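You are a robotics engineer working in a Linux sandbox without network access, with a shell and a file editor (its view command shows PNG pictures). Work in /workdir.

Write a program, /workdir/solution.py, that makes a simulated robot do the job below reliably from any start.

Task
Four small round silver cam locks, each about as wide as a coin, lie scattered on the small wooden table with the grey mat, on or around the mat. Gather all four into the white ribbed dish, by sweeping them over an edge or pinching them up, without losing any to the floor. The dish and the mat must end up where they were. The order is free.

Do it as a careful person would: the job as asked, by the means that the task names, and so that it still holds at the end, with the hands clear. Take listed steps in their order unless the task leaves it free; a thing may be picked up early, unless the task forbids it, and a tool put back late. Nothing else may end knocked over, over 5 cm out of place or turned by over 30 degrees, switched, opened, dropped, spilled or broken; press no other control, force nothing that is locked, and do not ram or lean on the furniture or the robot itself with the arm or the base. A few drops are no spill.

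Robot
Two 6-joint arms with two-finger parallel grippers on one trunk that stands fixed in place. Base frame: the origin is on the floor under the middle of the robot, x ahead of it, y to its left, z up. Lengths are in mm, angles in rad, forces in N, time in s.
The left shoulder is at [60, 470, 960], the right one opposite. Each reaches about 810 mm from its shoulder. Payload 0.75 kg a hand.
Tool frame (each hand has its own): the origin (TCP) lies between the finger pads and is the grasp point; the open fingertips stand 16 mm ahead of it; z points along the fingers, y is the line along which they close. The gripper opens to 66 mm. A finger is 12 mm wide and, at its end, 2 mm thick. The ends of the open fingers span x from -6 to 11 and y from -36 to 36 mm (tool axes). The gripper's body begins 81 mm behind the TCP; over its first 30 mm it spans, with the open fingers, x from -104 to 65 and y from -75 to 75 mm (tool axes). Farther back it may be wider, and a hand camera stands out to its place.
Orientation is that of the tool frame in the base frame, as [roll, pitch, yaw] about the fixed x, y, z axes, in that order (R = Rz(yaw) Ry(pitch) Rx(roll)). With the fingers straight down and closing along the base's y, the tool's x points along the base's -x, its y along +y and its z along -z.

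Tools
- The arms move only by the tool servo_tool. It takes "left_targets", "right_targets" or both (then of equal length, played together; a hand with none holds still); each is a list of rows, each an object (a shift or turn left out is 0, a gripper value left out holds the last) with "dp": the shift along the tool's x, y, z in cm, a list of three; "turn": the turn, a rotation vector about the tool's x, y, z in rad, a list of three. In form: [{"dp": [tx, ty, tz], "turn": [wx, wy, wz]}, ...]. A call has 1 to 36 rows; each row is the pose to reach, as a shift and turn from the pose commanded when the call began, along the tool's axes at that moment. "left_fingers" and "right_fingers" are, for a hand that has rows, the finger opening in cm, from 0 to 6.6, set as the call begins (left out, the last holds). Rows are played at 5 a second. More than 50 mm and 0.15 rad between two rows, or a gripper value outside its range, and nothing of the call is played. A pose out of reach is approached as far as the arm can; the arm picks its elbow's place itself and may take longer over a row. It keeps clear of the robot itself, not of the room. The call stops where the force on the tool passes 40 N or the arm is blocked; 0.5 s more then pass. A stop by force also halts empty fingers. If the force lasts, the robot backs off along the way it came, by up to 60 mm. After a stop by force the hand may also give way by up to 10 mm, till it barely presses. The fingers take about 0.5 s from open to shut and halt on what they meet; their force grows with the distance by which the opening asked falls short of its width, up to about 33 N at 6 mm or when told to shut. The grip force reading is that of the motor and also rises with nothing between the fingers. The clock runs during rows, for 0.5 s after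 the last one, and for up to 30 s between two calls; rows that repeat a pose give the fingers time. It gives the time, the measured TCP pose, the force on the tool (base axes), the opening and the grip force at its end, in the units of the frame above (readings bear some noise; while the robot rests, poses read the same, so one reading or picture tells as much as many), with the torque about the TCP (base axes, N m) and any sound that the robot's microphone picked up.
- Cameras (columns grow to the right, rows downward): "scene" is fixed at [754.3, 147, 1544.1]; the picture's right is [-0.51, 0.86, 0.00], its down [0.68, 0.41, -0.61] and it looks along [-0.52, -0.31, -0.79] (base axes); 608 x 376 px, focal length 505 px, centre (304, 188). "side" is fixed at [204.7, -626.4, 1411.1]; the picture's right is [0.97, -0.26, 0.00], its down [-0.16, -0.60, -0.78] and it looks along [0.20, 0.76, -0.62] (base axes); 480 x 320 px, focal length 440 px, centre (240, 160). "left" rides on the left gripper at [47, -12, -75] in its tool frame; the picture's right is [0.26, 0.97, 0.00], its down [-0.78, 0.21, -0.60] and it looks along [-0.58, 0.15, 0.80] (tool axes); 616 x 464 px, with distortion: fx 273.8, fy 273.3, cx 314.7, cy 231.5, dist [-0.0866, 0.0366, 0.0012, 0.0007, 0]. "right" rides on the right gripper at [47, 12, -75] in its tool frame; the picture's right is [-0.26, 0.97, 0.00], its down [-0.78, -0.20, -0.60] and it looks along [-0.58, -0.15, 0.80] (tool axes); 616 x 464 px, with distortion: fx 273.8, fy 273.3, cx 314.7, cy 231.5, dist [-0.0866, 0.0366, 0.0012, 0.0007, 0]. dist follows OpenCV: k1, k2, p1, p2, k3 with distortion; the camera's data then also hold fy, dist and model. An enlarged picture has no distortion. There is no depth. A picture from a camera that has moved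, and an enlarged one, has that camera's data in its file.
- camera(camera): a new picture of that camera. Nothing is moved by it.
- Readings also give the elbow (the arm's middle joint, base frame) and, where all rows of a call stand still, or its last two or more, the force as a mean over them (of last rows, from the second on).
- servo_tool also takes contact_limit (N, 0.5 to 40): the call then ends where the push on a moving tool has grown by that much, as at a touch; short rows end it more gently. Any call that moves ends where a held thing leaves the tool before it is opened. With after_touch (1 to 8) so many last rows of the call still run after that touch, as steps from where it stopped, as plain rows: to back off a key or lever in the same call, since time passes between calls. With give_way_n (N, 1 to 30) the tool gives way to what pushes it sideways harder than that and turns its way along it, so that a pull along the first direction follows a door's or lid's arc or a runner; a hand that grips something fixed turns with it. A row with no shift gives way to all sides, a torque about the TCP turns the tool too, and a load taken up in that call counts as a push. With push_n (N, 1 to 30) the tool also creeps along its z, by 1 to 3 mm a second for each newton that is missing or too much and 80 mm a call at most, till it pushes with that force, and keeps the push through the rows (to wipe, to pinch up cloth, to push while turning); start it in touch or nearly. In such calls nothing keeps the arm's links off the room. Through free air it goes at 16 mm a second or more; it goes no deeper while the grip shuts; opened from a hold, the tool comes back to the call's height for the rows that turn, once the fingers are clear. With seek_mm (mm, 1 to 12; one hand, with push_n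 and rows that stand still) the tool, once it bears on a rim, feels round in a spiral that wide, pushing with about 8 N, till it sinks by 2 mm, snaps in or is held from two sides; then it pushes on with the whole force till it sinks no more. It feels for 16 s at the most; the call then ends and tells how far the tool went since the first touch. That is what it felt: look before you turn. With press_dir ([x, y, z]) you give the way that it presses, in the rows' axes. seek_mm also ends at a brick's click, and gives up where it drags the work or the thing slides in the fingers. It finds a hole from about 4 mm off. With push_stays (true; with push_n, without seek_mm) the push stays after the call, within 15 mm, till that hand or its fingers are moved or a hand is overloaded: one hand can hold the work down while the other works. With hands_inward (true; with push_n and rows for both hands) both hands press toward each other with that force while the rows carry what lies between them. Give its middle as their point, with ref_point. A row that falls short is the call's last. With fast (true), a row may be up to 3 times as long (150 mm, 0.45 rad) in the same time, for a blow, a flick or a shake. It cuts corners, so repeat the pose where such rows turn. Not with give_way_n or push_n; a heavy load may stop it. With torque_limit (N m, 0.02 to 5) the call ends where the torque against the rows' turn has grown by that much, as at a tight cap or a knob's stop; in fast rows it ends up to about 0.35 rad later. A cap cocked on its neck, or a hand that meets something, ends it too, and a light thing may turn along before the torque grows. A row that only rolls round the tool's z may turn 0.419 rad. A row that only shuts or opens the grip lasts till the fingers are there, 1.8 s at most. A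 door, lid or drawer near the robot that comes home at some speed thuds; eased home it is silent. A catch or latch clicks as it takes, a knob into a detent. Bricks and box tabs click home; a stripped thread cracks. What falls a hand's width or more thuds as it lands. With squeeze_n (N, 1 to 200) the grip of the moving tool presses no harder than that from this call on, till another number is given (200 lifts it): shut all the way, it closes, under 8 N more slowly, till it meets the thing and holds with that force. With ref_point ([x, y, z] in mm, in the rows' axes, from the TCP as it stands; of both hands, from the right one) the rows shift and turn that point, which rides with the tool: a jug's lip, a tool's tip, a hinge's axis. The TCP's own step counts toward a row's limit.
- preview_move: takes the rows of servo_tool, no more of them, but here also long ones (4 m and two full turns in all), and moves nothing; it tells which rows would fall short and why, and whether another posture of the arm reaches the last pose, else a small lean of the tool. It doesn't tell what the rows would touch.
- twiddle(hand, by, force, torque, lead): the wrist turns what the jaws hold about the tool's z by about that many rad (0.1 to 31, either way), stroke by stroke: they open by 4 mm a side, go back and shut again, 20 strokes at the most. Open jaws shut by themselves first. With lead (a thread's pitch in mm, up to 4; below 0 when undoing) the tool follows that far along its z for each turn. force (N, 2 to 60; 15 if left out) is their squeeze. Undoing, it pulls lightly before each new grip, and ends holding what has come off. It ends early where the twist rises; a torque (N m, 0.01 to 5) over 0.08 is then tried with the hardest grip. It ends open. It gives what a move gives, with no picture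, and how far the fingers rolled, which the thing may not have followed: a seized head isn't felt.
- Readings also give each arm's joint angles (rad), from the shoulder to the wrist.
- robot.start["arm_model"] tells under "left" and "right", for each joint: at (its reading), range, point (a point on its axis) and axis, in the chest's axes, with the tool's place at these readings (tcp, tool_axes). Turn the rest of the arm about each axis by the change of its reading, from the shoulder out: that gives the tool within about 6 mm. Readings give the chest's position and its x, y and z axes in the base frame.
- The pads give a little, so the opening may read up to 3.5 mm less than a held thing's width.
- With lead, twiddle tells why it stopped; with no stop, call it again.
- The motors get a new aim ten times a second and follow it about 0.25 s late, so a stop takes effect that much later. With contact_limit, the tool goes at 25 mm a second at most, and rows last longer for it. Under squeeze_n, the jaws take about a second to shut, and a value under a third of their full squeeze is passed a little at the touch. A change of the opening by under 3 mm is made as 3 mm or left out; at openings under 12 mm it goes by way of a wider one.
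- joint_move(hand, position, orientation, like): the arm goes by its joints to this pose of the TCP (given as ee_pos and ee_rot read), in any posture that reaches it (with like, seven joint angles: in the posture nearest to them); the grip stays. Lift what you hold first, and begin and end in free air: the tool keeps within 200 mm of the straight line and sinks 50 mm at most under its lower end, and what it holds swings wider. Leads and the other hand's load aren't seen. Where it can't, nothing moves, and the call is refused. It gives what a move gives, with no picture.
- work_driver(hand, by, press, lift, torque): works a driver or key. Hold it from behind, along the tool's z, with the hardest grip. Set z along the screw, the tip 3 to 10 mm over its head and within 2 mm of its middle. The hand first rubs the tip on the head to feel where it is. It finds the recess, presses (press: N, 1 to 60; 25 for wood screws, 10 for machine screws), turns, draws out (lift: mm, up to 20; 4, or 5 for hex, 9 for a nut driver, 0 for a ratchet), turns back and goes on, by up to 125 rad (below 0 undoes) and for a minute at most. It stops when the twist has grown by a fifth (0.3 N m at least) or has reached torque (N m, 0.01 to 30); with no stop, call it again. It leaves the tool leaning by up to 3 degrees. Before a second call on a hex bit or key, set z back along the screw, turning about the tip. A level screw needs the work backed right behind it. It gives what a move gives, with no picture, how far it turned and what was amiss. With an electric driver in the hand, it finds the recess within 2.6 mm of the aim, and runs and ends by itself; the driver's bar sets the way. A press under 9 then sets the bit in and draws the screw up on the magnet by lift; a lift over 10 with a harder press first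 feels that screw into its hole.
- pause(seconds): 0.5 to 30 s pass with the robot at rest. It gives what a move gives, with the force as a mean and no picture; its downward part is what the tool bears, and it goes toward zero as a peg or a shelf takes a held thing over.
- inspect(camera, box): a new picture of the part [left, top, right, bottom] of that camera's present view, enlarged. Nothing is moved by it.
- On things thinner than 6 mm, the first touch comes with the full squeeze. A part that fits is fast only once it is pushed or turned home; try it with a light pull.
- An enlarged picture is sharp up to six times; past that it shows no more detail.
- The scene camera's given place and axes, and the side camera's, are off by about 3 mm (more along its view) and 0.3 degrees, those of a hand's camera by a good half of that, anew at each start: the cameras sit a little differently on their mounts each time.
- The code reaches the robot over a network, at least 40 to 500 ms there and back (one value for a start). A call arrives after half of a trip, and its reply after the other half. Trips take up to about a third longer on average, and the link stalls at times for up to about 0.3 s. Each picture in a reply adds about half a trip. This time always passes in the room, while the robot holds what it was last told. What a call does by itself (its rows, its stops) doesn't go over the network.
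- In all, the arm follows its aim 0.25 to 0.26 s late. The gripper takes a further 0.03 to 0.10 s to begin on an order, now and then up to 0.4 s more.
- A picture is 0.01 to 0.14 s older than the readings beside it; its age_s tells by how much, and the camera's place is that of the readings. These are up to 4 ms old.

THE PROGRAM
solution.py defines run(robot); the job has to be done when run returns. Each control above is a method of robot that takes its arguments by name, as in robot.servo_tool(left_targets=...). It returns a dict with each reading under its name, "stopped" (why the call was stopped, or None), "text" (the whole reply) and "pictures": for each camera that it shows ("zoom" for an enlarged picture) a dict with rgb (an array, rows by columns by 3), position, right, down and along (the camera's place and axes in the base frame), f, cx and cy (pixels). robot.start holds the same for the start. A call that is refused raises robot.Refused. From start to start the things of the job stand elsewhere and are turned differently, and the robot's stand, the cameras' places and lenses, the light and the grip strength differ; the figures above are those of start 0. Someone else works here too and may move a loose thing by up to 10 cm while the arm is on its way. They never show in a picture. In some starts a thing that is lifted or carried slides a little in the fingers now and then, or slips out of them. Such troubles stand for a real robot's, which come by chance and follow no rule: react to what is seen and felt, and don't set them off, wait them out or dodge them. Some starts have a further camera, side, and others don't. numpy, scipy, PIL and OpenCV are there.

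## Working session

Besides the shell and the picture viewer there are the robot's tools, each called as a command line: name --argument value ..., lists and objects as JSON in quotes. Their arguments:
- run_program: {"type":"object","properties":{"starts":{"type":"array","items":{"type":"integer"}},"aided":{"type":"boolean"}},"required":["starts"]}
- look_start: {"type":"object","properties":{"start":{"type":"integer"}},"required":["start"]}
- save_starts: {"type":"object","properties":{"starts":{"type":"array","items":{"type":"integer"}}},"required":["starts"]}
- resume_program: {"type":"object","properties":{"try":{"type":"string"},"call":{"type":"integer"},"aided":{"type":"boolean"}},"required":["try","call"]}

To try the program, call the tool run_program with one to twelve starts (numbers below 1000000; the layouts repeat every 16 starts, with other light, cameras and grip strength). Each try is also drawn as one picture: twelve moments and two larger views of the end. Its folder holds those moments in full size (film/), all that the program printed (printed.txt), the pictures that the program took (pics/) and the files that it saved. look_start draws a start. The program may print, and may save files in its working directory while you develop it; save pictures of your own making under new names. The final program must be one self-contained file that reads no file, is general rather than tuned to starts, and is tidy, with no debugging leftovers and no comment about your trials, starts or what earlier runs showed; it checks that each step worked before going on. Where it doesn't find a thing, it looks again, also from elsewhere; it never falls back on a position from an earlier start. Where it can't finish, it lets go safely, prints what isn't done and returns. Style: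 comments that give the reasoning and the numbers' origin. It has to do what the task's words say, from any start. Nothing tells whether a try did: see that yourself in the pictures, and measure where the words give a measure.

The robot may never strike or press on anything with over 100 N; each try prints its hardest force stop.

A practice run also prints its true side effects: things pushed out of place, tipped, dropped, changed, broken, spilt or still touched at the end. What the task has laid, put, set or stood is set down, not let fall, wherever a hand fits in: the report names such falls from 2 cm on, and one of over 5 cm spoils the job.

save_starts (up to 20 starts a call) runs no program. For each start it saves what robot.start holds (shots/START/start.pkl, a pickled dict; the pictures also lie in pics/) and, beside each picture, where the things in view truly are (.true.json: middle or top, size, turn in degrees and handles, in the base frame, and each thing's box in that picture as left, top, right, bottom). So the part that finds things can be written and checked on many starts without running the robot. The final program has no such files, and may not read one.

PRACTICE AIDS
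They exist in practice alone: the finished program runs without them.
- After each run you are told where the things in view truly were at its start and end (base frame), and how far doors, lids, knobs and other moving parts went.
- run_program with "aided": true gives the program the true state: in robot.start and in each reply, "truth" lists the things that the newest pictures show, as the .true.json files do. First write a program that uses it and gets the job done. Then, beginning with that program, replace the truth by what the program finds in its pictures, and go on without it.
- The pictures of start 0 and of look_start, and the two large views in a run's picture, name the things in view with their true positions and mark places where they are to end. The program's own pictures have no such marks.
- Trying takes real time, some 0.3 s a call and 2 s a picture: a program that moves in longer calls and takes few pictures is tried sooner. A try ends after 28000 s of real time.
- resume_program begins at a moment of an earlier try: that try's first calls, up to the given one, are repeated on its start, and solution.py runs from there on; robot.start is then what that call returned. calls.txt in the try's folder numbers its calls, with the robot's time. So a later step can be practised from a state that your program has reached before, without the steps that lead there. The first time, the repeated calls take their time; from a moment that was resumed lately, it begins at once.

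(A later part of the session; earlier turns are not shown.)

```bash
cd /workdir && sed -n 420,790p solution.py
```

```text
    return Rotation.from_matrix(start.T @ end).as_rotvec()


def straight(start, end, step):
    """Poses (TCP, tool axes) from one to another, about step mm apart; a turn counts at 250 mm."""
    shift, turn = end[0] - start[0], turn_between(start[1], end[1])
    count = int(np.clip(np.ceil(max(np.linalg.norm(shift), 250 * np.linalg.norm(turn)) / step), 1, 28))
    return [(start[0] + part * shift, start[1] @ Rotation.from_rotvec(part * turn).as_matrix())
            for part in np.arange(1, count + 1) / count]


class Arm:
    """One arm, with straight moves that make up for the friction in its joints."""

    def __init__(self, robot, side):
        self.robot, self.side = robot, side
        model, chest = robot.start["arm_model"][side], np.array(robot.start["chest position"])
        self.used = [j for j, axis in enumerate(model["axis"]) if np.any(axis)]
        self.model_angles = np.array(model["at"])[self.used]
        self.pivots = np.array(model["point"])[self.used] + chest
        self.joint_axes = unit(np.array(model["axis"])[self.used])
        self.model_tcp = model["tcp"] + chest
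        self.model_tool = Rotation.from_matrix(np.transpose(model["tool_axes"])).as_matrix()
        self.shoulder = self.pivots[1]
        self.lead = FIRST_LEAD.copy()
        self.read(robot.start)
        self.command = self.first_angles = self.angles
        self.mount = dict(robot.start["pictures"][side])                # the hand's camera, in tool axes
        self.mount["position"] = self.mount["position"] - self.tcp
        for key in ("position", "right", "down", "along"):
            self.mount[key] = self.mount[key] @ self.axes

    def forward(self, angles):
        """The TCP, the tool's axes and the Jacobian at these joint angles."""
        turns = Rotation.from_rotvec(self.joint_axes * (angles - self.model_angles)[:, None]).as_matrix()
        frame, shift, pivots, axes = np.eye(3), np.zeros(3), [], []
        for turn, pivot, axis in zip(turns, self.pivots, self.joint_axes):
            pivots.append(frame @ pivot + shift)
            axes.append(frame @ axis)
            shift, frame = shift + frame @ (pivot - turn @ pivot), frame @ turn
        tcp = frame @ self.model_tcp + shift
        return tcp, frame @ self.model_tool, np.hstack([np.cross(axes, tcp - pivots), axes]).T

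    def inverse(self, tcp, axes, angles):
        """The joint angles for a pose, in the posture nearest to the given ones."""
        for _ in range(25):
            at, now, jacobian = self.forward(angles)
            step = np.linalg.lstsq(jacobian, np.r_[tcp - at, now @ turn_between(now, axes)], rcond=None)[0]
            angles = angles + step / max(1, abs(step).max() / 0.2)
            if abs(step).max() < 1e-5:
                break
        return angles

    def bearing(self, point):
        return np.arctan2(point[1] - self.shoulder[1], point[0] - self.shoulder[0])

    def posture(self, tcp, axes):
        """For poses: the distance from shoulder to wrist, the wrist's bend, and its share that is downward."""
        span = tcp - WRIST_TO_TCP * axes[..., 2] - self.shoulder
        stretch = np.linalg.norm(span, axis=-1, keepdims=True)
        elbow_up = np.sqrt(np.maximum(ARM_LINK ** 2 - stretch ** 2 / 4, 0))
        forearm = unit(span / 2 - elbow_up * unit(UP - span * span[..., 2:] / stretch ** 2))
        below = unit(np.cross(np.cross(UP, span), forearm))
        bend = np.arccos(np.clip((forearm * axes[..., 2]).sum(-1), -1, 1))
        return stretch[..., 0], bend, (below * axes[..., 2]).sum(-1)

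    def read(self, reply):
        self.tcp = np.array(reply[self.side + "_ee_pos"])
        self.axes = Rotation.from_euler("xyz", reply[self.side + "_ee_rot"]).as_matrix()
        self.angles = self.inverse(self.tcp, self.axes, np.array(reply[self.side + "_joint angles"])[self.used])
        self.width = reply[self.side + "_width"]

    def zoom(self, point, half):
        """Enlarged picture of a point's surroundings from the hand's camera."""
        view = dict(self.mount, **{key: self.axes @ self.mount[key] for key in ("position", "right", "down", "along")})
        view["position"] += self.tcp
        return enlarge(self.robot, self.side, view, point, half)

    def play(self, commands, fingers=None, **options):
        """Send joint commands as rows, which count from the last commanded pose."""
        tcp, axes, _ = self.forward(self.command)
        options[self.side + "_targets"] = [{"dp": list((at - tcp) @ axes / 10), "turn": list(turn_between(axes, to))}
                                           for at, to, _ in map(self.forward, commands)]
        if fingers is not None:
            options[self.side + "_fingers"] = fingers / 10
        try:
            reply = self.robot.servo_tool(**options)
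        except self.robot.Refused as why:
            raise Interrupted(f"the {self.side} arm's move was refused: {why}")
        self.read(reply)
        trouble = reply["stopped"] or ("out of reach" in reply["text"] and "out of reach")
        self.command = self.angles if trouble else self.inverse(*self.forward(commands[-1])[:2], self.angles)
        if trouble:
            raise Interrupted(f"the {self.side} arm stopped: {trouble}")

    def follow(self, poses, tune=True, fingers=None):
        """Go through these poses, one a row. Only moves in free air near the table tune the leads."""
        aim = expected = self.angles
        lead, way, commands = self.command - expected, np.zeros(6), []
        for tcp, axes in poses:
            aim = self.inverse(tcp, axes, aim)
            moving = abs(aim - expected) > NO_MOVE
            way = np.where(moving, np.sign(aim - expected), way)
            lead = np.where(moving, np.where(way > 0, self.lead[1], self.lead[0]), lead)
            if not commands:
                commands.append(expected + lead)        # take up the slack first, so all joints start together
            expected = np.where(moving, aim, expected)
            commands.append(expected + lead)
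        self.play(commands + commands[-1:] * 2, fingers)
        if tune:
            for row, sign in enumerate((-1, 1)):
                seen = np.clip(self.command - self.angles, FIRST_LEAD[row] - 0.02, FIRST_LEAD[row] + 0.02)
                self.lead[row] += 0.6 * (seen - self.lead[row]) * (way == sign)

    def move(self, tcp, axes, step=15.0, **options):
        self.follow(straight((self.tcp, self.axes), (tcp, axes), step), **options)

    def settle(self, tcp, axes, step=5.0):
        """Move, and mend the miss until it is small; its height matters less."""
        for _ in range(4):
            self.move(tcp, axes, step)
            if apart(self.tcp, tcp) < 2 and abs(self.tcp[2] - tcp[2]) < 4:
                return
        if np.linalg.norm(self.tcp - tcp) > 8:
            raise Interrupted(f"the {self.side} arm doesn't get to its place")

    def insist(self, tcp, axes, step):
        """Move along a way that is known to be free; far out, friction alone can cause a stop."""
        for _ in range(3):
            try:
                self.move(tcp, axes, step, tune=False)
                if np.linalg.norm(self.tcp - tcp) < 16:
                    return
            except Interrupted as why:
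                print(why)
        raise Interrupted(f"the {self.side} arm is stuck")

    def lower(self, tcp, axes):
        """The last bit down. The arm yields 2 mm a newton, so an aim just past a surface is a light touch."""
        self.move(tcp, axes, 4, tune=False)
        if self.tcp[2] > tcp[2] + 2.5:
            self.move(tcp - min(self.tcp[2] - tcp[2] - 1, 3) * UP, axes, 4, tune=False)

    def grip(self, opening, **options):
        self.play([self.command] * 5, opening, **options)

    def holds(self):
        """Whether there is something between the shut fingers; it takes them a second to show a loss."""
        with suppress(Interrupted):
            self.grip(0)
        return self.width > EMPTY

    def park(self):
        """Put the hand beside the trunk, clear of the table and of the other arm."""
        tcp = self.shoulder + (190, -0.5 * self.shoulder[1], 90)
        axes = attitude(self.bearing(tcp), 0.15)
        if np.linalg.norm(self.tcp - tcp) < 30:
            return
        with suppress(Interrupted):
            self.insist(tcp, axes, 25)
        # A joint move sets the command outright, which stops leave unsure, and unwinds a twisted wrist.
        like = np.zeros(7)
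        like[self.used] = self.inverse(tcp, axes, self.first_angles)
        with suppress(self.robot.Refused):
            self.read(self.robot.joint_move(hand=self.side, position=list(tcp), like=list(like),
                                            orientation=list(Rotation.from_matrix(axes).as_euler("xyz"))))
            self.command = self.inverse(tcp, axes, self.angles)


# ---------------------------------------------------------------------------------------- planning

TIP_Z, TIP_REAR, TIP_FRONT = 16.0, 9.5, -0.5  # a fingertip's edge in tool axes; +x is the camera's side
PINCH_OPENING = 32.0                  # leaves 8 mm to each side of a lock
RELEASE_OPENING = 20.0                # just frees it, so that the fingers stay slim inside the dish
EASY_STRETCH, MOST_STRETCH = 555.0, 584.0     # nearer to straight, friction reads as a push of 40 N
CARRY = 14.0                          # a carried lock passes this high over things, so that a slip is a short fall
TRAVEL = 30.0                         # empty fingertips travel this high over the rim
IMPOSSIBLE = 1000.0                   # costs are roughly in mm of lost room

Held = namedtuple("Held", "middle axis up")   # a lock in the fingers and the way that was up, in tool axes


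def hand_hull(opening):
    """Points on the gripper's outside, in tool axes, from its outlines in the pictures."""
    points = []
    for back in np.arange(0, 80, 4.0):
        front, rear = max(TIP_FRONT - 0.37 * back, -27), min(TIP_REAR + 0.29 * back, 29)
        outer = opening / 2 + min(2 + 0.40 * back, 27)
        points += [(x, side * y, TIP_Z - back) for x in (front, rear) for side in (-1, 1)
                   for y in (opening / 2, (opening / 2 + outer) / 2, outer)]
    rail = [(x, y, -73) for x in (-25, 25) for y in range(-77, 78, 11)]
    camera = [(x, y, z) for x, z in ((45, -68), (65, -70), (65, -82), (65, -95)) for y in (-24, -8, 8, 24)]
    bracket = [(x, y, -98) for x in (-65, -90, -115) for y in (-22, 0, 22)]
    return np.array(points + rail + camera + bracket, float)


def meets_finger(arm, sights):
    """Which lines of sight of the hand's camera meet or graze an open finger, whose corners look like locks."""
    at = along_sight(arm.mount, arm.mount["position"] + sights @ arm.axes, TIP_Z)
    return (at[..., 0] < TIP_REAR + 5) & (abs(at[..., 1]) > arm.width / 2 - 7)


def laden_hull(held):
    """The same with a lock between the fingers."""
    ring = LOCK_RADIUS * level(np.arange(8) * np.pi / 4)
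    lean = Rotation.align_vectors([held.axis], [UP])[0]
    lock = lean.apply(np.vstack([ring - UP * LOCK_HEIGHT / 2, ring + UP * LOCK_HEIGHT / 2]))
    return np.vstack([hand_hull(RELEASE_OPENING), held.middle + lock])


def headroom(points, dish, locks, margin, hollow=False):
    """How far a set of points (last two axes) could sink before it meets the dish or a lock.

    The things are grown sideways by margin, with steep flanks. Only a hollow dish may be entered.
    """
    def flank(gap):
        return 5 * np.maximum(gap - margin, 0)
    r = apart(points, dish)
    ground = dish[2] + RIM_TUBE - flank(np.maximum(r - RIM_RADIUS - RIM_TUBE, DISH_INSIDE - r if hollow else 0))
    for lock in locks:
        ground = np.maximum(ground, lock[2] + LOCK_HEIGHT / 2 - flank(apart(points, lock) - LOCK_RADIUS))
    return (points[..., 2] - ground).min(-1)


def strain(arm, tcp, axes):
    """Cost of a posture. A nearly straight elbow is hard to steer; the wrist flips if straight, and ends at 2.2."""
    stretch, bend, downward = arm.posture(tcp, axes)
    return ((np.maximum(stretch - EASY_STRETCH, 0) / 8) ** 2
            + IMPOSSIBLE * ((stretch > MOST_STRETCH) | (bend < 0.35) | (downward < 0.2) | (bend > 2.0)))


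def pinch_tcp(middle, axes):
    """The TCP that puts the fingertips' edges across a lock, with their lowest corner just off the ground."""
    lean = -axes[..., 2, 0, None]
    across = 4.5 - 2.5 * lean         # leaning, the pad crosses the lock's side nearer to its front
    corner = np.maximum((TIP_REAR - across) * lean, (TIP_FRONT - across) * lean)
    return middle + UP * (corner - LOCK_HEIGHT / 2 + 1.3) - across * axes[..., 0] - TIP_Z * axes[..., 2]


def hover_tcp(middle, axes, dish):
    """The TCP for a first look from over the rim's height; a leaning hand stays back, or it would look past."""
    rise = dish[2] + TRAVEL - middle[2] + LOCK_HEIGHT / 2
    return pinch_tcp(middle, axes) - 40 * axes[..., 2] * (1, 1, 0) + rise * UP


def dish_lean(arm, dish, most):
    """The fingers' tilt with which the arm gets over the dish at ease; most limits its sine."""
    return np.arcsin(np.clip((apart(arm.shoulder, dish) - EASY_STRETCH) / WRIST_TO_TCP, 0.15, most))


def plan_pinch(arm, lock, dish, mat, others, failed):
    """The best tool axes for pinching a lock, and their cost: easy to reach, with a view and with room.

    The hand leans about as it will have to over the dish, so that the lock travels upright.
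    Closing directions that have failed at this place are avoided.
    """
    swings, tilts = np.radians([(swing, tilt) for swing in range(-120, 121, 10) for tilt in range(-26, 53, 3)]).T
    headings = arm.bearing(lock.middle) + swings
    axes = np.array([attitude(*way) for way in zip(headings, tilts)])
    tcp, closing = pinch_tcp(lock.middle, axes), axes[..., 1]
    hull = tcp[:, None] + hand_hull(PINCH_OPENING) @ axes.transpose(0, 2, 1)
    cost = np.maximum(strain(arm, tcp, axes), strain(arm, hover_tcp(lock.middle, axes, dish), axes))
    cost += 4 * abs(swings) + 25 * (tilts - dish_lean(arm, dish, 0.65)) ** 2
    cost += 20 * behind_dish({"position": tcp + axes @ arm.mount["position"]}, lock.middle, dish, 7)
    cost += 0.5 * np.clip(14 - headroom(hull, dish, others, 10), 0, 30)         # ample room is welcome,
    cost += 10 * np.maximum(5 - headroom(hull, dish, others, 4), 0)             # room for the aim's error a must
    cost += 30 * abs((closing @ lock.axis) * (level(headings) @ lock.axis))     # a lying lock: not aslant
    depths = mat.depths(lock.middle)
    if -24 < depths.min() < 8:        # beside the mat, no finger may land on it
        cost += 40 * (closing[:, :2] @ mat.inward[depths.argmin()]) ** 2
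    for place, direction in failed:
        cost += 15 * (apart(place, lock.middle) < 12) * (closing @ direction) ** 8
    return axes[cost.argmin()], cost.min()


def dish_spots(dish, inside):
    """Places on the dish's floor and their cost. Near the wall, a lock leaves room for the others."""
    spots = level_grid(dish - DISH_DEPTH * UP, 28, 4).reshape(-1, 3)
    spots = spots[apart(spots, dish) < 28]
    cost = 0.25 * np.maximum(20 - apart(spots, dish), 0) * (len(inside) < LOCKS - 1)
    return spots, cost + sum(0.5 * np.maximum(2 * LOCK_RADIUS + 2 - apart(spots, lock), 0) for lock in inside)


def table_spots(table, dish, locks, shoulders):
    """Places on the table and their cost: the best are flat, have free room and suit both arms."""
    spots = level_grid(table.centre, 300, 15).reshape(-1, 3)
    spots[:, 2] = table.ground(spots)
    room = np.min([table.top.within(spots) - 25, 2 * abs(table.mat.within(spots)), apart(spots, dish) - 80]
                  + [apart(spots, lock) - 15 for lock in locks], 0)
    far = np.max([apart(spots, shoulder) for shoulder in shoulders], 0)
    cost = np.maximum(45 - room, 0) + 0.1 * np.maximum(far - 660, 0)
    best = cost.argsort()[:60]
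    return spots[best], cost[best]


def dish_places(table, dish, locks):
    """Places near by that the dish can slide to without meeting a lock, the mat or the table's edge."""
    shifts = np.vstack([size * level(np.arange(12) * np.pi / 6) for size in (30, 50, 70)])
    ways = dish + np.linspace(0.3, 1, 6)[:, None, None] * shifts
    room = [table.top.within(ways) - 15, abs(table.mat.within(ways)) - 5] + [apart(ways, lock) - 10 for lock in locks]
    return (dish + shifts)[np.min(room, (0, 1)) > DISH_FOOT]


def plan_hold(arm, dish, place):
    """A pose with the dish's wall between the fingertips, from which the arm can slide it to a place."""
    axes = attitude(arm.bearing(dish), max(dish_lean(arm, dish, 0.78), dish_lean(arm, place, 0.78)))
    wall = dish - np.sign(arm.shoulder[1]) * (DISH_INSIDE + DISH_FOOT) / 2 * axes[:, 1]
    return wall - axes @ (4.5, 0, TIP_Z - 9), axes      # 9 mm deep, the inner finger's flank still clears the rim


def plan_release(arm, held, spots, spot_cost, dish, locks):
    """Where to open the fingers, as (TCP, tool axes): with the lock on a spot, or as low as there is room."""
    hull, best, least = laden_hull(held) - held.middle, None, IMPOSSIBLE
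    for way in np.radians([(s, t, b) for s in (-25, 0, 25) for t in range(-10, 51, 5) for b in (-12, 0, 12)]):
        axes = attitude(arm.bearing(spots.mean(0)) + way[0], *way[1:])
        shape = hull @ axes.T
        middles = spots - UP * shape[:, 2].min()
        cost = spot_cost + strain(arm, middles - axes @ held.middle + 25 * UP, axes)
        cost += 12 * np.arccos(np.clip((axes @ held.up)[2], -1, 1)) ** 2       # so that it stays standing
        if cost.min() < least:
            points = middles[:, None] + shape[shape[:, 2] < 60]
            drop, wary = (np.maximum(-headroom(points, dish, locks, margin, True), 0) for margin in (3, 6))
            cost += drop + 0.4 * wary
            at = cost.argmin()
            if cost[at] < least:
                best, least = (middles[at] - axes @ held.middle + drop[at] * UP, axes), cost[at]
    if best is None:
        raise Interrupted(f"the {arm.side} arm doesn't reach a place to let go")
    return best


def plan_carry(hull, start, end, dish, locks):
    """Poses from a pinch to over the dish, each as low as what lies near it allows."""
    poses = [start] + straight(start, end, 10)
    places, heights = np.array([tcp for tcp, _ in poses]), []
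    for tcp, axes in poses:
        points = tcp + hull @ axes.T
        over_mat = points[:, 2].min() - (dish[2] - RIM_HEIGHT + MAT_THICKNESS)
        heights.append(tcp[2] + CARRY - min(over_mat, headroom(points, dish, locks, 14)))
    heights = (np.array(heights) - 1.2 * apart(places[:, None], places)).max(1)      # ramps, not steps
    poses = [(at_height(tcp, z), axes) for (tcp, axes), z in zip(poses, heights)]
    return straight(start, poses[0], max(8, abs(heights[0] - start[0][2]) / 4.9)) + poses[1:]


def plan_look(arm, point, distance):
    """A pose that shows a point from as steeply above as the reach allows, clear of the fingers.

    The hand is rolled so that its camera is in front, where it gets farthest over the table.
    """
    sight = arm.mount["position"] + distance * np.array([-np.sin(0.2), 0, np.cos(0.2)])
    roll = Rotation.from_rotvec(2.6 * np.sign(arm.shoulder[1]) * UP).as_matrix()
    for tilt in np.radians(range(10, 56, 3)):
        axes = attitude(arm.bearing(point), tilt) @ roll
        tcp = point - axes @ sight
        excess = arm.posture(tcp, axes)[0] - EASY_STRETCH - 10
        if excess < 0:
            break
    return tcp - 1.2 * max(excess, 0) * level(arm.bearing(point)), axes     # the lens is wide enough for the rest


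# --------------------------------------------------------------------------------------------- job

MOST_ROUNDS = 16                      # four locks, and room for some that are moved or slip
DISH_REACH = 745.0                    # from a shoulder; farther out, not even a leaning hand gets into the dish
SQUEEZE = 20.0                        # N; firm, and the jaws shut gently enough not to flick a lock away
TILE = 180.0                          # a part of the table that one enlarged picture shows well enough

Choice = namedtuple("Choice", "arm lock axes cost")


class Job:
```

```bash
cd /workdir && sed -n 790,1130p solution.py
```

```text
class Job:
    def __init__(self, robot):
        self.robot = robot
        self.arms = [Arm(robot, side) for side in ("left", "right")]
        self.fixed = [name for name in ("scene", "side") if name in robot.start["pictures"]]
        self.dish = self.table = None
        self.homes = []               # where the dish stood each time it was slid away
        self.locks = []               # seen on the table
        self.inside = []              # seen in the dish, from its middle
        self.released = []            # where locks were let go, from the dish's middle
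        self.failed = []              # (place, closing direction) of pinches that came to nothing

    def nearer_arm(self, point):
        return min(self.arms, key=lambda arm: apart(arm.shoulder, point))

    def gathered(self):
        """The locks in the dish: a glint can pass for one, so only as many count as were put there."""
        return min(len(self.inside), len(self.released))

    # Looking

    def picture(self, camera):
        return self.robot.camera(camera=camera)["pictures"][camera]

    @contextmanager
    def hand_over(self, point, distance):
        """Hold the nearer hand's camera over a point for a while."""
        arm = self.nearer_arm(point)
        arm.move(*plan_look(arm, point, distance), 25, tune=False, fingers=66)
        yield arm
        arm.park()

    def locate_dish(self, pic):
        """Update the dish's place from a picture; False if that doesn't show it."""
        if self.dish is None:       # anywhere that the arms could work, at any table's height
            dish = find_dish(pic, np.array([500.0, 0, 0]), 400, np.arange(660, 1000, 30))
        else:
            dish = find_dish(pic, self.dish, 140, [self.dish[2]])
        if dish.share > 0.55:
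            self.dish = dish.centre if self.dish is None else at_height(dish.centre, self.dish[2])
        return dish.share > 0.55

    def search_dish(self):
        """Look for the dish with the hands' cameras, from high above the space that the arms reach."""
        for y in (-100, 100, -300, 300):
            with self.hand_over(np.array([520.0, y, 800]), 340) as arm:
                pic = self.picture(arm.side)
            if self.locate_dish(pic):
                return True
        return False

    def count_inside(self, zoom):
        """Add the locks that a camera shows in the dish."""
        pic = zoom(self.dish - 15 * UP, 62)
        dish = find_dish(pic, self.dish, 30, [self.dish[2]])
        if dish.share > 0.4:
            floor = dish.centre - dish.lean.apply((DISH_DEPTH - LOCK_HEIGHT / 2) * UP)
            locks = find_locks(pic, floor, DISH_INSIDE, lambda places: apart(places, floor) < DISH_INSIDE - 3)
            seen = [dish.lean.inv().apply(along_sight(pic, lock.middle, floor[2]) - dish.centre) for lock in locks]
            self.inside = seen + [place for place in self.inside if all(apart(place, other) > 10 for other in seen)]

    def look_into_dish(self):
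        with self.hand_over(self.dish - 15 * UP, 200) as arm:
            self.count_inside(arm.zoom)

    def scan(self, zoom, tile, top, hidden=None):
        """Add the locks that a camera shows on one tile; top is the table's outline in that camera's view."""
        def wanted(places):
            free = [apart(places, lock.middle) > 22 for lock in self.locks if lock.match > SURE]
            free += [~behind_dish(pic, places, self.dish, 3)] + ([~hidden(places)] if hidden else [])
            return np.all(free, 0) & (top.within(along_sight(pic, places, tile[2])) > 8)

        centre = tile + (MAT_THICKNESS + LOCK_HEIGHT / 2) * UP
        pic = zoom(centre, 0.73 * TILE) if top and top.within(tile) > -0.7 * TILE else None
        for lock in find_locks(pic, centre, TILE / 2 + 8, wanted, 0.42):
            ground = self.table.ground(along_sight(pic, lock.middle, centre[2]))
            middle = along_sight(pic, lock.middle, ground + LOCK_HEIGHT / 2)
            if lock.match < SURE:
                lock = fit_lock(zoom(middle, 20), middle, 6)
            if lock.match > LIKELY and top.within(along_sight(pic, middle, tile[2])) > 8:   # not a bolt in the floor
                twins = [other for other in self.locks if apart(other.middle, middle) < 12]
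                self.locks = [other for other in self.locks if apart(other.middle, middle) >= 12]
                self.locks.append(max(twins + [lock._replace(middle=middle)], key=lambda twin: twin.match))

    def scan_by_hand(self, arm, tile):
        """The same with a hand's camera. From so high its lean is worth 30 mm; the dish's place tells it."""
        view, turn = self.picture(arm.side), Rotation.identity()
        dish = find_dish(view, self.dish, 45, [self.dish[2]])
        if dish.share > 0.4:
            turn = Rotation.align_vectors([self.dish - view["position"]], [dish.centre - view["position"]])[0]
        view = turned(view, turn)
        self.scan(lambda point, half: turned(enlarge(self.robot, arm.side, view, point, half), turn),
                  tile, self.table.extend(view, self.dish),
                  lambda places: meets_finger(arm, (places - view["position"]) @ turn.as_matrix()))

    def survey(self):
        """Find the dish, the locks in it and those on the table; False if there is no dish."""
        views = [self.picture(name) for name in self.fixed]
        zooms = [partial(enlarge, self.robot, name, view) for name, view in zip(self.fixed, views)]
        if not (any(map(self.locate_dish, views)) or self.search_dish()):
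            return False
        self.table = self.table or Table(self.dish)
        tops = [self.table.extend(view, self.dish) for view in views]
        self.locks, self.inside = [], []
        self.count_inside(zooms[0])
        if len(self.inside) < len(self.released):       # the wall hides a strip of the floor
            self.look_into_dish()
        for zoom, top in zip(zooms, tops):
            for tile in self.table.tiles(TILE):
                found = sum(lock.match > SURE for lock in self.locks)
                if found + self.gathered() < LOCKS or (not found and zoom is zooms[0]):    # the table must show clear
                    self.scan(zoom, tile, top)
        # A doubtful one counts only for one that is missing.
        ranked = enumerate(sorted(self.locks, key=lambda lock: -lock.match), self.gathered())
        self.locks = [lock for rank, lock in ranked if lock.match > SURE or rank < LOCKS]
        return True

    def search_table(self):
        """Go over the table with the hands' cameras, for a lock that the fixed cameras don't show."""
        if len(self.released) <= len(self.inside) < LOCKS:
            self.look_into_dish()
        done = []
        while self.gathered() < LOCKS and not self.choose(self.dish):
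            tiles = [tile for tile in self.table.tiles(TILE) if all(apart(tile, other) > TILE / 3 for other in done)]
            if not tiles:
                return None
            done.append(tiles[0])
            with self.hand_over(tiles[0], 330) as arm:
                self.scan_by_hand(arm, tiles[0])
        return self.choose(self.dish)

    def track(self, arm, lock):
        """Measure a lock anew from near by. While the dish hides it, the last measure stands."""
        pic = arm.zoom(lock.middle, 21)
        seen = fit_lock(pic, lock.middle, 10)
        if seen.match > LIKELY and abs(seen.middle[2] - lock.middle[2]) < 12:
            return seen
        if pic and behind_dish(pic, lock.middle, self.dish, 10):
            return lock
        raise Interrupted("the lock is no longer in its place")

    def aim_at_dish(self, arm):
        """Where the dish is in the terms of a hand that hovers over it."""
        dish = find_dish(arm.zoom(self.dish - 15 * UP, 65), self.dish, 20, [self.dish[2]])
        centre = arm.tcp + dish.lean.inv().apply(dish.centre - arm.tcp)
        if dish.share < 0.35 or np.linalg.norm(centre - self.dish) > 25:        # more than the hand can be off
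            for camera in [arm.side] + self.fixed:
                if self.locate_dish(self.picture(camera)):
                    break
            raise Interrupted("the dish is not where it was seen")
        return centre

    # Handling

    def choose(self, dish):
        """The easiest pinch of all while the dish stands at this place, or None."""
        best = None
        for lock in self.locks:
            tries = sum(apart(place, lock.middle) < 12 for place, _ in self.failed)
            others = [other.middle for other in self.locks if other is not lock]
            for arm in self.arms if tries < (4 if lock.match > SURE else 2) else []:
                axes, cost = plan_pinch(arm, lock, dish, self.table.mat, others, self.failed)
                # Far from its shoulder a hand can't go deep into the dish, or can only pass the lock on.
                distance = apart(arm.shoulder, dish)
                cost += 90 if distance > DISH_REACH else 0.35 * max(distance - 620, 0)
                cost += 200 * max(SURE - lock.match, 0)
                if cost < (best.cost if best else IMPOSSIBLE / 4):
                    best = Choice(arm, lock, axes, cost)
        return best

    def approach(self, arm, lock, axes):
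        """Hover over a lock and plan the pinch by the hand's own picture; returns the lock and the axes."""
        arm.move(hover_tcp(lock.middle, axes, self.dish), axes, 22, fingers=PINCH_OPENING)
        seen = [other for other in find_locks(arm.zoom(lock.middle, 45), lock.middle, 35)
                if abs(other.middle[2] - lock.middle[2]) < 22 and apart(other.middle, self.dish) > RIM_RADIUS]
        if not seen:
            raise Interrupted("the lock is not where it was seen")
        seen.sort(key=lambda other: apart(other.middle, lock.middle))
        # A shift of up to 18 mm is the hand's own error; the plan is made in the fixed cameras' terms.
        error = (seen[0].middle - lock.middle) * (1, 1, 0)
        error *= 18 / max(np.linalg.norm(error), 18)
        mended = [other._replace(middle=other.middle - error) for other in seen]
        self.locks = mended[1:] + [other for other in self.locks
                                   if other is not lock and apart(other.middle, mended[0].middle) > 10]
        others, lock = [other.middle for other in self.locks], seen[0]
        axes, cost = plan_pinch(arm, mended[0], self.dish, self.table.mat, others, self.failed)
        if cost > IMPOSSIBLE / 4:
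            raise Interrupted("there is no room to pinch the lock")
        if np.linalg.norm(turn_between(arm.axes, axes)) > 0.12:
            arm.move(hover_tcp(lock.middle, axes, self.dish), axes, 22)
        return lock, axes

    def pinch(self, arm, lock, axes):
        """Take a lock between the fingertips; returns how it sits there."""
        arm.move(pinch_tcp(lock.middle, axes) + 26 * UP, axes, 10)              # two locks' heights up
        lock = self.track(arm, lock)
        for _ in range(3):
            arm.settle(pinch_tcp(lock.middle, axes) + 13 * UP, axes)
            arm.lower(pinch_tcp(lock.middle, axes), axes)
            lock = self.track(arm, lock)
            miss = (arm.tcp - pinch_tcp(lock.middle, axes)) @ np.array([np.cross(axes[:, 1], UP), axes[:, 1], UP]).T
            if abs(miss[0]) < 2.5 and abs(miss[1]) < 5 and miss[2] < 3:       # a pad is 10 mm wide
                break
        held = Held((lock.middle - arm.tcp) @ arm.axes * (1, 0, 1), lock.axis @ arm.axes, UP @ arm.axes)
        arm.grip(0, squeeze_n=SQUEEZE)
        if not EMPTY < arm.width < OVERFULL:
            raise Interrupted("the fingers didn't close on one lock")
        return held

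    def carry(self, arm, held, tcp, axes):
        """Take the held lock to just over the things at this pose."""
        locks = [lock.middle for lock in self.locks]
        arm.follow(plan_carry(laden_hull(held), (arm.tcp, arm.axes), (tcp, axes), self.dish, locks))
        if arm.width < EMPTY:
            raise Interrupted("the lock has slipped out")

    def deliver(self, arm, held):
        """Take the held lock over the rim and down into the dish."""
        inside = self.inside + (self.released if len(self.inside) < len(self.released) else [])
        inside = [self.dish + place for place in inside]
        tcp, axes = plan_release(arm, held, *dish_spots(self.dish, inside), self.dish, inside)
        self.carry(arm, held, tcp, axes)
        centre = self.aim_at_dish(arm)
        tcp = tcp + centre - self.dish
        # Get the aim right above the rim, and again before the last bit: inside there is little room.
        arm.settle(at_height(tcp, max(tcp[2] + 12, arm.tcp[2] - CARRY + 4)), axes)
        if arm.tcp[2] > tcp[2] + 17:
            arm.settle(tcp + 12 * UP, axes)
        arm.lower(tcp, axes)
        self.released.append(at_height(arm.tcp + arm.axes @ held.middle - centre, LOCK_HEIGHT / 2 - DISH_DEPTH))

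    def set_aside(self, arm, held):
        """Take the held lock down to a free place on the table where either hand can get it."""
        locks = [lock.middle for lock in self.locks]
        spots = table_spots(self.table, self.dish, locks, [each.shoulder for each in self.arms])
        tcp, axes = plan_release(arm, held, *spots, self.dish, locks)
        self.carry(arm, held, tcp, axes)
        arm.move(tcp - 5 * UP, axes, 4, tune=False)     # that height is known to about 5 mm

    def rise(self, arm):
        """Straight up until the fingertips are well over the rim; the way up is always free."""
        if self.dish is not None and arm.tcp[2] < self.dish[2] + TRAVEL:
            arm.insist(at_height(arm.tcp, self.dish[2] + TRAVEL + TIP_Z + 5), arm.axes, 8)

    def gather(self, arm, lock, axes):
        """One lock from the table into the dish. The fingers are empty afterwards."""
        try:
            held = self.pinch(arm, *self.approach(arm, lock, axes))
        except Interrupted:
            self.failed.append((lock.middle, arm.axes[:, 1]))
            arm.grip(PINCH_OPENING)
            raise
        # What this hand can't get into the dish, it sets down for another go, or for the other hand.
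        deliveries = 3 if apart(arm.shoulder, self.dish) <= DISH_REACH else 0
        for bring in [self.deliver] * deliveries + [self.set_aside] * 3:
            try:
                bring(arm, held)
                break
            except Interrupted as why:
                print(why)
            if not arm.holds():
                return
        arm.grip(max(RELEASE_OPENING, arm.width + 6))

    def slide_dish(self, place):
        """Take the dish by its wall and slide it to a place; the next look tells where it got to."""
        arm = self.nearer_arm(self.dish)
        tcp, axes = plan_hold(arm, self.dish, place)
        arm.move(tcp + (TRAVEL + TIP_Z) * UP, axes, 22, fingers=PINCH_OPENING)
        tcp = tcp + self.aim_at_dish(arm) - self.dish
        arm.settle(tcp + 20 * UP, axes)
        arm.lower(tcp, axes)
        try:
            arm.grip(0, squeeze_n=SQUEEZE)
            if not 2 < arm.width < 10:                  # the wall reads 5 to 6
                raise Interrupted("the fingers didn't close on the dish's wall")
            arm.settle(tcp + place - self.dish, axes)
        finally:
            arm.grip(PINCH_OPENING)

    def make_room(self):
        """Slide the dish away from a lock that has come to lie too close to it; False if that is no help."""
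        locks = [lock.middle for lock in self.locks]
        if len(self.homes) >= 2 or all(apart(lock, self.dish) > 110 for lock in locks):     # a leaning hand's need
            return False
        self.failed, options = [], []
        for place in dish_places(self.table, self.dish, locks):
            choice = self.choose(place)
            if choice and apart(self.nearer_arm(place).shoulder, place) < DISH_REACH - 10:
                options.append((choice.cost + apart(place, self.dish), place))
        if options:
            self.homes.append(self.dish)
            self.slide_dish(min(options, key=lambda option: option[0])[1])
        return bool(options)

    def displaced(self):
        return bool(self.homes) and apart(self.dish, self.homes[0]) > 8        # a slide is good to about 5 mm

    # The whole job

    def collect(self):
        """One step toward having all locks in the dish; False if there is none left to take."""
        choice = self.choose(self.dish) or self.search_table()
        if choice:
            self.gather(*choice[:3])
        return bool(choice) or self.make_room()

    def put_back(self):
        """Slide the dish to where it stood; False if it is there already."""
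        if self.displaced():
            self.slide_dish(self.homes[0])
        return self.displaced()

    def repeat(self, step, most):
        """Repeat a step until it has nothing left to do, with the hands clear and a new look before and after."""
        for rounds_left in range(most, -1, -1):
            try:
                for arm in self.arms:
                    self.rise(arm)
                    arm.park()
                if not (self.survey() and rounds_left and step()):
                    return
            except (Interrupted, self.robot.Refused) as why:
                print(why)

    def work(self):
        self.repeat(self.collect, MOST_ROUNDS)
        if self.homes:
            self.repeat(self.put_back, 3)
        if self.dish is None:
            print("Not done: the dish was not found.")
        elif len(self.inside) < LOCKS or any(lock.match > SURE for lock in self.locks):
            print(f"Not done: {len(self.inside)} cam locks show in the dish, and {len(self.locks)} on the table.")
        elif self.displaced():
            print("Not done: the cam locks are in the dish, but the dish is not back in its place.")
        else:
            print("All four cam locks are in the dish.")


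def run(robot):
    Job(robot).work()
```

```bash
cd /workdir && ls; ls shots | head -80 | tr '\n' ' '; ls runs/021_start3013 runs/021_start3013/pics | head -60; cat runs/021_start3013/dbg.txt | head -120
```

```text
an1.py
an2.py
an3.py
an4.py
an5.py
build.sh
dbg.py
ds
ds.py
e1.py
e2.py
e3.py
e4.py
e5.py
e6.py
ed.py
exp_blind.py
exp_drop.py
exp_slip.py
final_v1.py
kin.py
main.py
main_old.py
mont.py
o0.txt
o1.txt
old_crosses.py
pics
rs.py
runs
shots
solution.py
src
src_bak_013
start0
summ.py
t1.py
t10.py
t11.py
t12.py
t13.py
t14.py
t15.py
t16.py
t17.py
t18.py
t19.py
t2.py
t20.py
t21.py
t22.py
t23.py
t24.py
t25.py
t26.py
t27.py
t28.py
t29.py
t3.py
t30.py
t31.py
t32.py
t33.py
t34.py
t35.py
t36.py
t4.py
t5.py
t6.py
t7.py
t8.py
t9.py
v
vis.py
0 1 10 100 101 102 103 104 105 106 107 108 109 11 110 12 123456 13 14 15 16 2 21 250010 26 3 31337 4 42 5 500001 5003 51 58 6 67 7 70021 74 777777 8 83 9 999983 runs/021_start3013:
calls.txt
dbg.txt
film
film.png
log.pkl
pics
printed.txt
solution.py

runs/021_start3013/pics:
000_left.json
000_left.png
000_right.json
000_right.png
000_scene.json
000_scene.png
000_side.json
000_side.png
006_scene.json
006_scene.png
007_side.json
007_side.png
008_zoom.json
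008_zoom.png
009_zoom.json
009_zoom.png
010_zoom.json
010_zoom.png
012_zoom.json
012_zoom.png
013_zoom.json
013_zoom.png
014_zoom.json
014_zoom.png
016_zoom.json
016_zoom.png
019_zoom.json
019_zoom.png
021_zoom.json
021_zoom.png
025_zoom.json
025_zoom.png
036_scene.json
036_scene.png
037_side.json
037_side.png
038_zoom.json
038_zoom.png
039_zoom.json
039_zoom.png
040_zoom.json
040_zoom.png
042_zoom.json
042_zoom.png
043_zoom.json
043_zoom.png
044_zoom.json
044_zoom.png
046_zoom.json
[1] t3.5 l to [ 250.  235. 1050.] miss rtz [-3.2 -2.5 11.3] rot 2.6 q4 1.92 F [11.  1.  7.] w 65.9 lead [ -7 -10   0   6  -1  -6]
[3] t8.3 r to [ 250. -235. 1050.] miss rtz [-3.1  1.5 13.7] rot 3.1 q4 1.91 F [14.  1.  7.] w 65.9 lead [-4 -3  1 -1  2 -7]
   # dish 0.82 [569.4 -17.9 818.1]
   # inside 0.78 []
   # locks [(([509., 164., 788.]), (0.96)), (([640., 103., 788.]), (0.95)), (([549., 105., 788.]), (0.87)), (([599., 164., 788.]), (0.84)), (([545.,  86., 788.]), (0.68))]
   # chosen left [639.5 103.4 788.1] 40.00
[14] t30.1 l to [611. 121. 868.] miss rtz [ 1.1  1.2 -0.9] rot 0.2 q4 1.22 F [-19.  -0.   3.] w 32.0 lead [ -1 -10  -7  -1 -10   4]
      truth [(510.0, 169.0, 794.0, 0), (550.0, 109.0, 794.0, 0), (600.0, 169.0, 794.0, 0), (640.0, 109.0, 794.0, 0)]
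   # lock 0.94 [640.8 119.6 790.3] [ 1.2 16.1  2.2] [-0.  0.  1.]
[16] t34.5 l to [634. 124. 830.] miss rtz [-0.3 -0.5  0.3] rot 0.1 q4 1.12 F [-19.  -0.   4.] w 32.0 lead [ -3  -6 -12  10  -9 -11]
   # lock 1.02 [640.5 119.3 791. ] [-0.2 -0.3  0.7] [ 0. -0.  1.]
[18] t37.4 l to [634. 124. 818.] miss rtz [0.6 0.5 0. ] rot 0.1 q4 1.12 F [-17.  -1.   5.] w 32.0 lead [ -2  -9 -11  11  -8 -11]
[19] t39.8 l to [634. 124. 805.] miss rtz [0.2 0.7 0.4] rot 0.1 q4 1.12 F [-1. -0.  7.] w 32.0 lead [ -2  -8   4  13 -10 -12]
   # lock 0.99 [640.1 119.7 792. ] [-0.4  0.4  1. ] [ 0. -0.  1.]
   # miss [ 0.7  0.6 -0.6]
TEXT ['stopped in row 2 (left hand): the held thing left the tool; the commanded pose is now the measured one'] stopped in row 2 (left hand): the held thing left the tool; the commanded pose is now the measured one
[22] t45.1 l to [575. -24. 854.] miss rtz [-26.6 158.7 -48.5] rot 12.6 q4 1.13 F [-14.  -1.   1.] w 0.0 lead [0 0 0 0 0 0]
the left arm stopped: stopped in row 2 (left hand): the held thing left the tool; the commanded pose is now the measured one
[24] t50.2 l to [635. 126. 869.] miss rtz [ 3.5 -0.1 15.8] rot 1.6 q4 1.09 F [-1.  1. -8.] w 0.0 lead [  1 -31  -6  -6   7  11]
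[25] t52.4 l to [635. 126. 869.] miss rtz [ 1.3  0.3 12.8] rot 1.1 q4 1.10 F [-9. -1.  1.] w 0.0 lead [ 1 12  1 -1  4  1]
[26] t57.6 l to [ 250.  235. 1050.] miss rtz [-3.7  0.4 12.4] rot 3.3 q4 1.92 F [12.  2.  3.] w 0.0 lead [-5  0 -6 12 19 -4]
   # dish 0.82 [569.4 -18.2 817.9]
   # inside 0.81 []
   # locks [(([652., 100., 788.]), (0.98)), (([509., 164., 788.]), (0.96)), (([549., 104., 788.]), (0.83)), (([599., 164., 788.]), (0.83))]
   # chosen left [651.6  99.5 788.1] 43.00
[37] t79.6 l to [621. 119. 868.] miss rtz [ 0.   0.6 -0.4] rot 0.2 q4 1.22 F [-19.  -1.   3.] w 32.0 lead [ -1  -9  -9  -8 -12  10]
      truth [(510.0, 169.0, 794.0, 0), (550.0, 109.0, 794.0, 0), (600.0, 169.0, 794.0, 0), (652.0, 105.0, 794.0, 0)]
   # lock 0.94 [652.2 116.2 790.8] [ 0.6 16.6  2.7] [ 0. -0.  1.]
[39] t84.2 l to [645. 121. 830.] miss rtz [-0.7 -1.   0.2] rot 0.2 q4 1.10 F [-20.  -1.   4.] w 32.0 lead [ -3  -7 -11  11 -13 -12]
      truth [(510.0, 169.0, 794.0, 0), (550.0, 109.0, 794.0, 0), (600.0, 169.0, 794.0, 0), (710.0, 182.0, 794.0, 0)]
   # lock 0.14 [653.6 105.4 792.6] [  1.4 -10.7   1.8] [-0.4  0.9 -0. ]
the lock is no longer in its place
[42] t89.5 l to [644. 120. 869.] miss rtz [-1.7  0.9 -4.3] rot 0.4 q4 1.09 F [-1. -1. -9.] w 32.0 lead [ -2 -52 -20  -4   9   4]
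[43] t94.7 l to [ 250.  235. 1050.] miss rtz [-1.9  0.8  5.6] rot 1.3 q4 1.92 F [13.  0.  3.] w 32.0 lead [ -1 -29   1   3   6   1]
   # dish 0.82 [569.4 -18.1 817.9]
   # inside 0.80 []
   # locks [(([509., 164., 788.]), (0.96)), (([599., 164., 788.]), (0.85)), (([549., 104., 788.]), (0.84)), (([711., 179., 788.]), (0.81))]
   # chosen left [549.  103.8 788.1] 34.00
[60] t124.3 l to [526. 121. 868.] miss rtz [-0.1  0.3  2.1] rot 0.2 q4 1.53 F [-15.  -1.   2.] w 32.0 lead [ -3  -3 -13  -2 -11   4]
   # lock 0.97 [549.6 120.  791.2] [ 0.6 16.2  3.1] [-0.  0.  1.]
[62] t128.2 l to [545. 124. 831.] miss rtz [ 0.7 -0.8 -0.3] rot 0.5 q4 1.48 F [-16.  -1.   3.] w 32.0 lead [ -3  -5 -15   3   0  -6]
   # lock 1.00 [550.4 119.7 791.8] [ 0.8 -0.3  0.6] [ 0. -0.  1.]
[64] t131.1 l to [545. 123. 819.] miss rtz [0.4 0.8 0.4] rot 0.5 q4 1.48 F [-13.  -1.   4.] w 32.0 lead [ -3  -5 -13  18  -3 -23]
[65] t133.4 l to [545. 123. 806.] miss rtz [-0.7  0.3 -0.1] rot 0.5 q4 1.49 F [-8. -1.  6.] w 32.0 lead [-2 -3 -4  3  4  4]
   # lock 0.99 [550.1 120.1 792.2] [-0.3  0.4  0.5] [ 0. -0.  1.]
   # miss [-0.2  0.2 -0.6]
TEXT ['stopped in row 3 (left hand): the held thing left the tool; the commanded pose is now the measured one'] stopped in row 3 (left hand): the held thing left the tool; the commanded pose is now the measured one
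[68] t138.4 l to [575. -24. 854.] miss rtz [-110.2  106.8  -43.6] rot 13.0 q4 1.49 F [-11.   1.   4.] w 0.0 lead [0 0 0 0 0 0]
the left arm stopped: stopped in row 3 (left hand): the held thing left the tool; the commanded pose is now the measured one
[70] t143.5 l to [547. 126. 869.] miss rtz [ 3.1 -1.  12.1] rot 2.0 q4 1.46 F [ -1.   0. -10.] w 0.0 lead [  0 -31 -16   3  17  -8]
[71] t148.1 l to [ 250.  235. 1050.] miss rtz [-4.8 -0.9  5.6] rot 2.7 q4 1.94 F [9. 0. 0.] w 0.0 lead [  3  -3 -25   3  32   3]
   # dish 0.81 [569.4 -18.1 817.9]
   # inside 0.80 []
   # locks [(([508., 163., 788.]), (0.99)), (([567.,  96., 788.]), (0.86)), (([599., 163., 788.]), (0.85)), (([710., 179., 788.]), (0.79))]
   # chosen left [567.2  96.2 788.1] 34.00
[88] t178.1 l to [544. 113. 868.] miss rtz [-0.7 -1.5 -1.3] rot 0.8 q4 1.42 F [-17.   0.   3.] w 32.0 lead [ -4  -7 -13  -1  -8   0]
      truth [(510.0, 168.0, 794.0, 0), (568.0, 101.0, 794.0, 0), (600.0, 168.0, 794.0, 0), (710.0, 182.0, 794.0, 0)]
   # lock 0.98 [567.5 112.2 791.5] [ 0.3 16.1  3.4] [-0. -0.  1.]
[90] t181.8 l to [562. 116. 831.] miss rtz [-1.   0.  -0.2] rot 0.2 q4 1.37 F [-16.  -1.   4.] w 32.0 lead [ -4  -4 -16   7  -9 -11]
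   # lock 1.02 [567.8 112.2 792. ] [ 0.3 -0.   0.5] [ 0. -0.  1.]
[92] t184.9 l to [563. 116. 819.] miss rtz [2.2 0.6 0.6] rot 0.5 q4 1.37 F [-14.   1.   5.] w 32.0 lead [ -4  -9 -10  15  -4 -17]
[93] t186.6 l to [563. 116. 819.] miss rtz [-1.4  0.1 -1.6] rot 0.3 q4 1.38 F [20. -0. -8.] w 32.0 lead [ -3 -50   0  12   2 -13]
[94] t188.9 l to [563. 116. 806.] miss rtz [-1.8 -0.3 -0.3] rot 0.4 q4 1.38 F [-8. -1.  6.] w 32.0 lead [-3 -4 -5  4 -9 -4]
   # lock 1.00 [567.7 112.2 792.8] [-0.1  0.   0.8] [ 0. -0.  1.]
   # miss [-1.7 -0.3 -1.1]
the fingers didn't close on one lock
[98] t198.2 l to [562. 116. 869.] miss rtz [-0.1  0.9  2.2] rot 0.4 q4 1.35 F [-1.  1. -9.] w 32.0 lead [ -2 -46 -14  10  -2 -10]
[99] t203.0 l to [ 250.  235. 1050.] miss rtz [-3.3  0.3  7.1] rot 1.2 q4 1.91 F [11.  1.  2.] w 32.0 lead [  6 -25   0  -1   0   6]
   # dish 0.81 [569.4 -18.1 817.9]
   # inside 0.80 []
   # locks [(([509., 163., 788.]), (0.97)), (([579.,  89., 788.]), (0.89)), (([599., 163., 788.]), (0.85)), (([711., 179., 788.]), (0.82))]
   # chosen left [578.6  89.2 788.1] 37.00
[117] t234.1 l to [553. 108. 868.] miss rtz [-0.   0.7  0.4] rot 0.2 q4 1.42 F [-13.  -0.   4.] w 32.0 lead [ -3  -7 -14   3  -8  -1]
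      truth [(510.0, 168.0, 794.0, 0), (579.0, 94.0, 794.0, 0), (600.0, 168.0, 794.0, 0), (710.0, 182.0, 794.0, 0)]
   # lock 0.95 [579.5 105.7 790.9] [ 0.9 16.5  2.8] [-0.  0.  1.]
[119] t238.2 l to [574. 110. 831.] miss rtz [0.6 0.8 1.6] rot 0.1 q4 1.35 F [-18.  -1.   4.] w 32.0 lead [ -1  -5 -11   7 -10  -9]
   # lock 1.02 [579.7 105.7 791.9] [ 0.2 -0.   1. ] [-0. -0.  1.]
[121] t241.2 l to [574. 110. 819.] miss rtz [-0.4  0.6 -0.7] rot 0.3 q4 1.35 F [0. 0. 5.] w 32.0 lead [  5  -7   2 -11 -13   7]
[122] t243.6 l to [574. 110. 806.] miss rtz [ 0.7 -1.1  0. ] rot 0.5 q4 1.35 F [3. 0. 5.] w 32.0 lead [ 2 -7  1 -3 -4  3]
   # lock 0.98 [579.6 105.9 792.2] [-0.2  0.2  0.3] [-0. -0.  1.]
   # miss [ 0.9 -1.2 -0.3]
[125] t251.9 l to [576. -25. 854.] miss rtz [-0.5  0.5 -2.4] rot 0.5 q4 0.84 F [-28.   0.   2.] w 13.3 lead [  6 -11  -9 -10  -3  11]
      truth [(510.0, 168.0, 794.0, 0), (580.0, -40.0, 843.0, 7), (600.0, 168.0, 794.0, 0), (710.0, 181.0, 794.0, 0)]
   # rim 0.51 [577.6  -1.2 821.6] [1.2 1.9 0. ] 44.63
[127] t255.2 l to [584.  -8. 842.] miss rtz [ 0.4 -0.4 -1.6] rot 0.2 q4 0.90 F [31.  1. -6.] w 13.3 lead [ -2 -54   4   8  -9  -7]
[128] t257.1 l to [584.  -8. 834.] miss rtz [-0.8 -0.1 -2.8] rot 0.8 q4 0.91 F [-8. -1.  4.] w 13.3 lead [ -1 -13   3   0 -12   1]
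[129] t259.3 l to [584.  -8. 822.] miss rtz [-0.4  2.6  0.1] rot 1.0 q4 0.92 F [1. 1. 4.] w 13.3 lead [ -1  -9  -2  15  -7 -15]
   # release [ 13.6  -9.7 -11.9] 17.22
[131] t264.7 l to [585.  -5. 869.] miss rtz [-0.7  1.  -0.3] rot 0.5 q4 0.90 F [ 0. -1. -9.] w 20.3 lead [ -1 -50 -15  -1   0   4]
[132] t269.9 l to [ 250.  235. 1050.] miss rtz [-3.8 -1.7  8. ] rot 1.6 q4 1.92 F [12.  1.  2.] w 20.3 lead [  3 -21  -2   2   1   1]
   # dish 0.84 [569.2 -19.4 816.8]
   # inside 0.79 [(([ 16.,  -8., -30.]), (0.71))]
   # locks [(([508., 163., 788.]), (0.95)), (([599., 163., 788.]), (0.88)), (([711., 178., 788.]), (0.77))]
   # chosen left [599.3 163.  788.1] 34.00
[149] t301.3 l to [574. 177. 868.] miss rtz [2.6 0.9 2.9] rot 0.6 q4 1.47 F [-18.  -1.   2.] w 32.4 lead [ -2 -12  -2   0 -10   0]
      truth [(510.0, 168.0, 794.0, 0), (586.0, -20.0, 794.0, 0), (600.0, 168.0, 794.0, 0), (710.0, 181.0, 794.0, 0)]
   # lock 0.95 [598.  178.6 791.6] [-1.3 15.5  3.5] [-0. -0.  1.]
[151] t305.7 l to [592. 182. 832.] miss rtz [-0.5 -1.8  0.5] rot 0.2 q4 1.43 F [-15.  -2.   4.] w 32.4 lead [-5 -9 -9  9 -8 -8]
   # lock 0.99 [599.1 177.9 792. ] [ 1.1 -0.7  0.3] [ 0. -0.  1.]
[153] t308.7 l to [594. 181. 819.] miss rtz [-0.  -0.3  0.6] rot 0.2 q4 1.42 F [-14.  -1.   5.] w 32.4 lead [-3 -8 -9  4 -8 -2]
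[154] t311.1 l to [594. 181. 806.] miss rtz [-1.1  0.9 -0.1] rot 0.4 q4 1.44 F [-4. -0.  3.] w 32.4 lead [-2 -4 -9  2  5 -5]
   # lock 0.96 [599.7 177.9 792. ] [0.6 0.  0. ] [ 0. -0.  1.]
   # miss [-1.6  0.6 -0.1]
[157] t321.1 l to [567. -29. 854.] miss rtz [-1.8 -2.6 -2.7] rot 0.3 q4 0.96 F [-23.  -2.   5.] w 12.1 lead [  2  -7 -21  -4   4   7]
      truth [(510.0, 168.0, 794.0, 0), (568.0, -49.0, 843.0, 11), (586.0, -21.0, 794.0, 0), (710.0, 181.0, 794.0, 0)]
   # rim 0.64 [573.6  -3.4 822.4] [ 0.8 -0.9  0. ] 49.79
[159] t324.4 l to [572. -13. 841.] miss rtz [-0.2  1.4 -1. ] rot 0.1 q4 1.01 F [24.  2. -7.] w 12.1 lead [ -1 -53   2  -5  -7  11]
[160] t326.5 l to [572. -13. 828.] miss rtz [ 0.6  0.8 -0.4] rot 0.3 q4 1.01 F [-20.  -3.   6.] w 12.1 lead [  2 -10 -13   4  -4  -2]
   # release [  5.1 -19.8  -5.4] 22.57
[162] t332.1 l to [573. -14. 869.] miss rtz [ 0.6 -1.5 -0.5] rot 0.6 q4 0.99 F [-0.  0. -9.] w 20.3 lead [  1 -57 -11  -5   0  12]
[163] t337.2 l to [ 250.  235. 1050.] miss rtz [-4.4  1.1  7.4] rot 1.5 q4 1.92 F [13.  1.  4.] w 20.3 lead [  8 -20  -5  -5   3   7]
   # dish 0.82 [569.  -19.8 817.8]
   # inside 0.79 [(([ 17.,  -8., -30.]), (0.67)), (([  4., -23., -30.]), (0.88))]
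   # locks [(([508., 163., 788.]), (0.96)), (([711., 179., 788.]), (0.77))]
   # chosen left [508.4 162.8 788.1] 28.00
[179] t364.6 l to [489. 176. 868.] miss rtz [ 1.1 -1.3  1.8] rot 0.5 q4 1.74 F [-14.  -1.   2.] w 32.4 lead [ -6  -5 -17   5  -1  -7]
      truth [(510.0, 168.0, 794.0, 0), (574.0, -36.0, 794.0, 0), (586.0, -21.0, 794.0, 0), (710.0, 181.0, 794.0, 0)]
   # lock 0.96 [508.7 178.2 791.2] [ 0.3 15.4  3.1] [ 0. -0.  1.]
[181] t369.2 l to [505. 181. 831.] miss rtz [0.7 1.4 1.1] rot 0.5 q4 1.71 F [-13.  -1.   4.] w 32.4 lead [ -1  -4 -16  -6  -3   5]
   # lock 0.98 [508.4 178.  792.9] [-0.3 -0.2  1.7] [ 0. -0.  1.]
```

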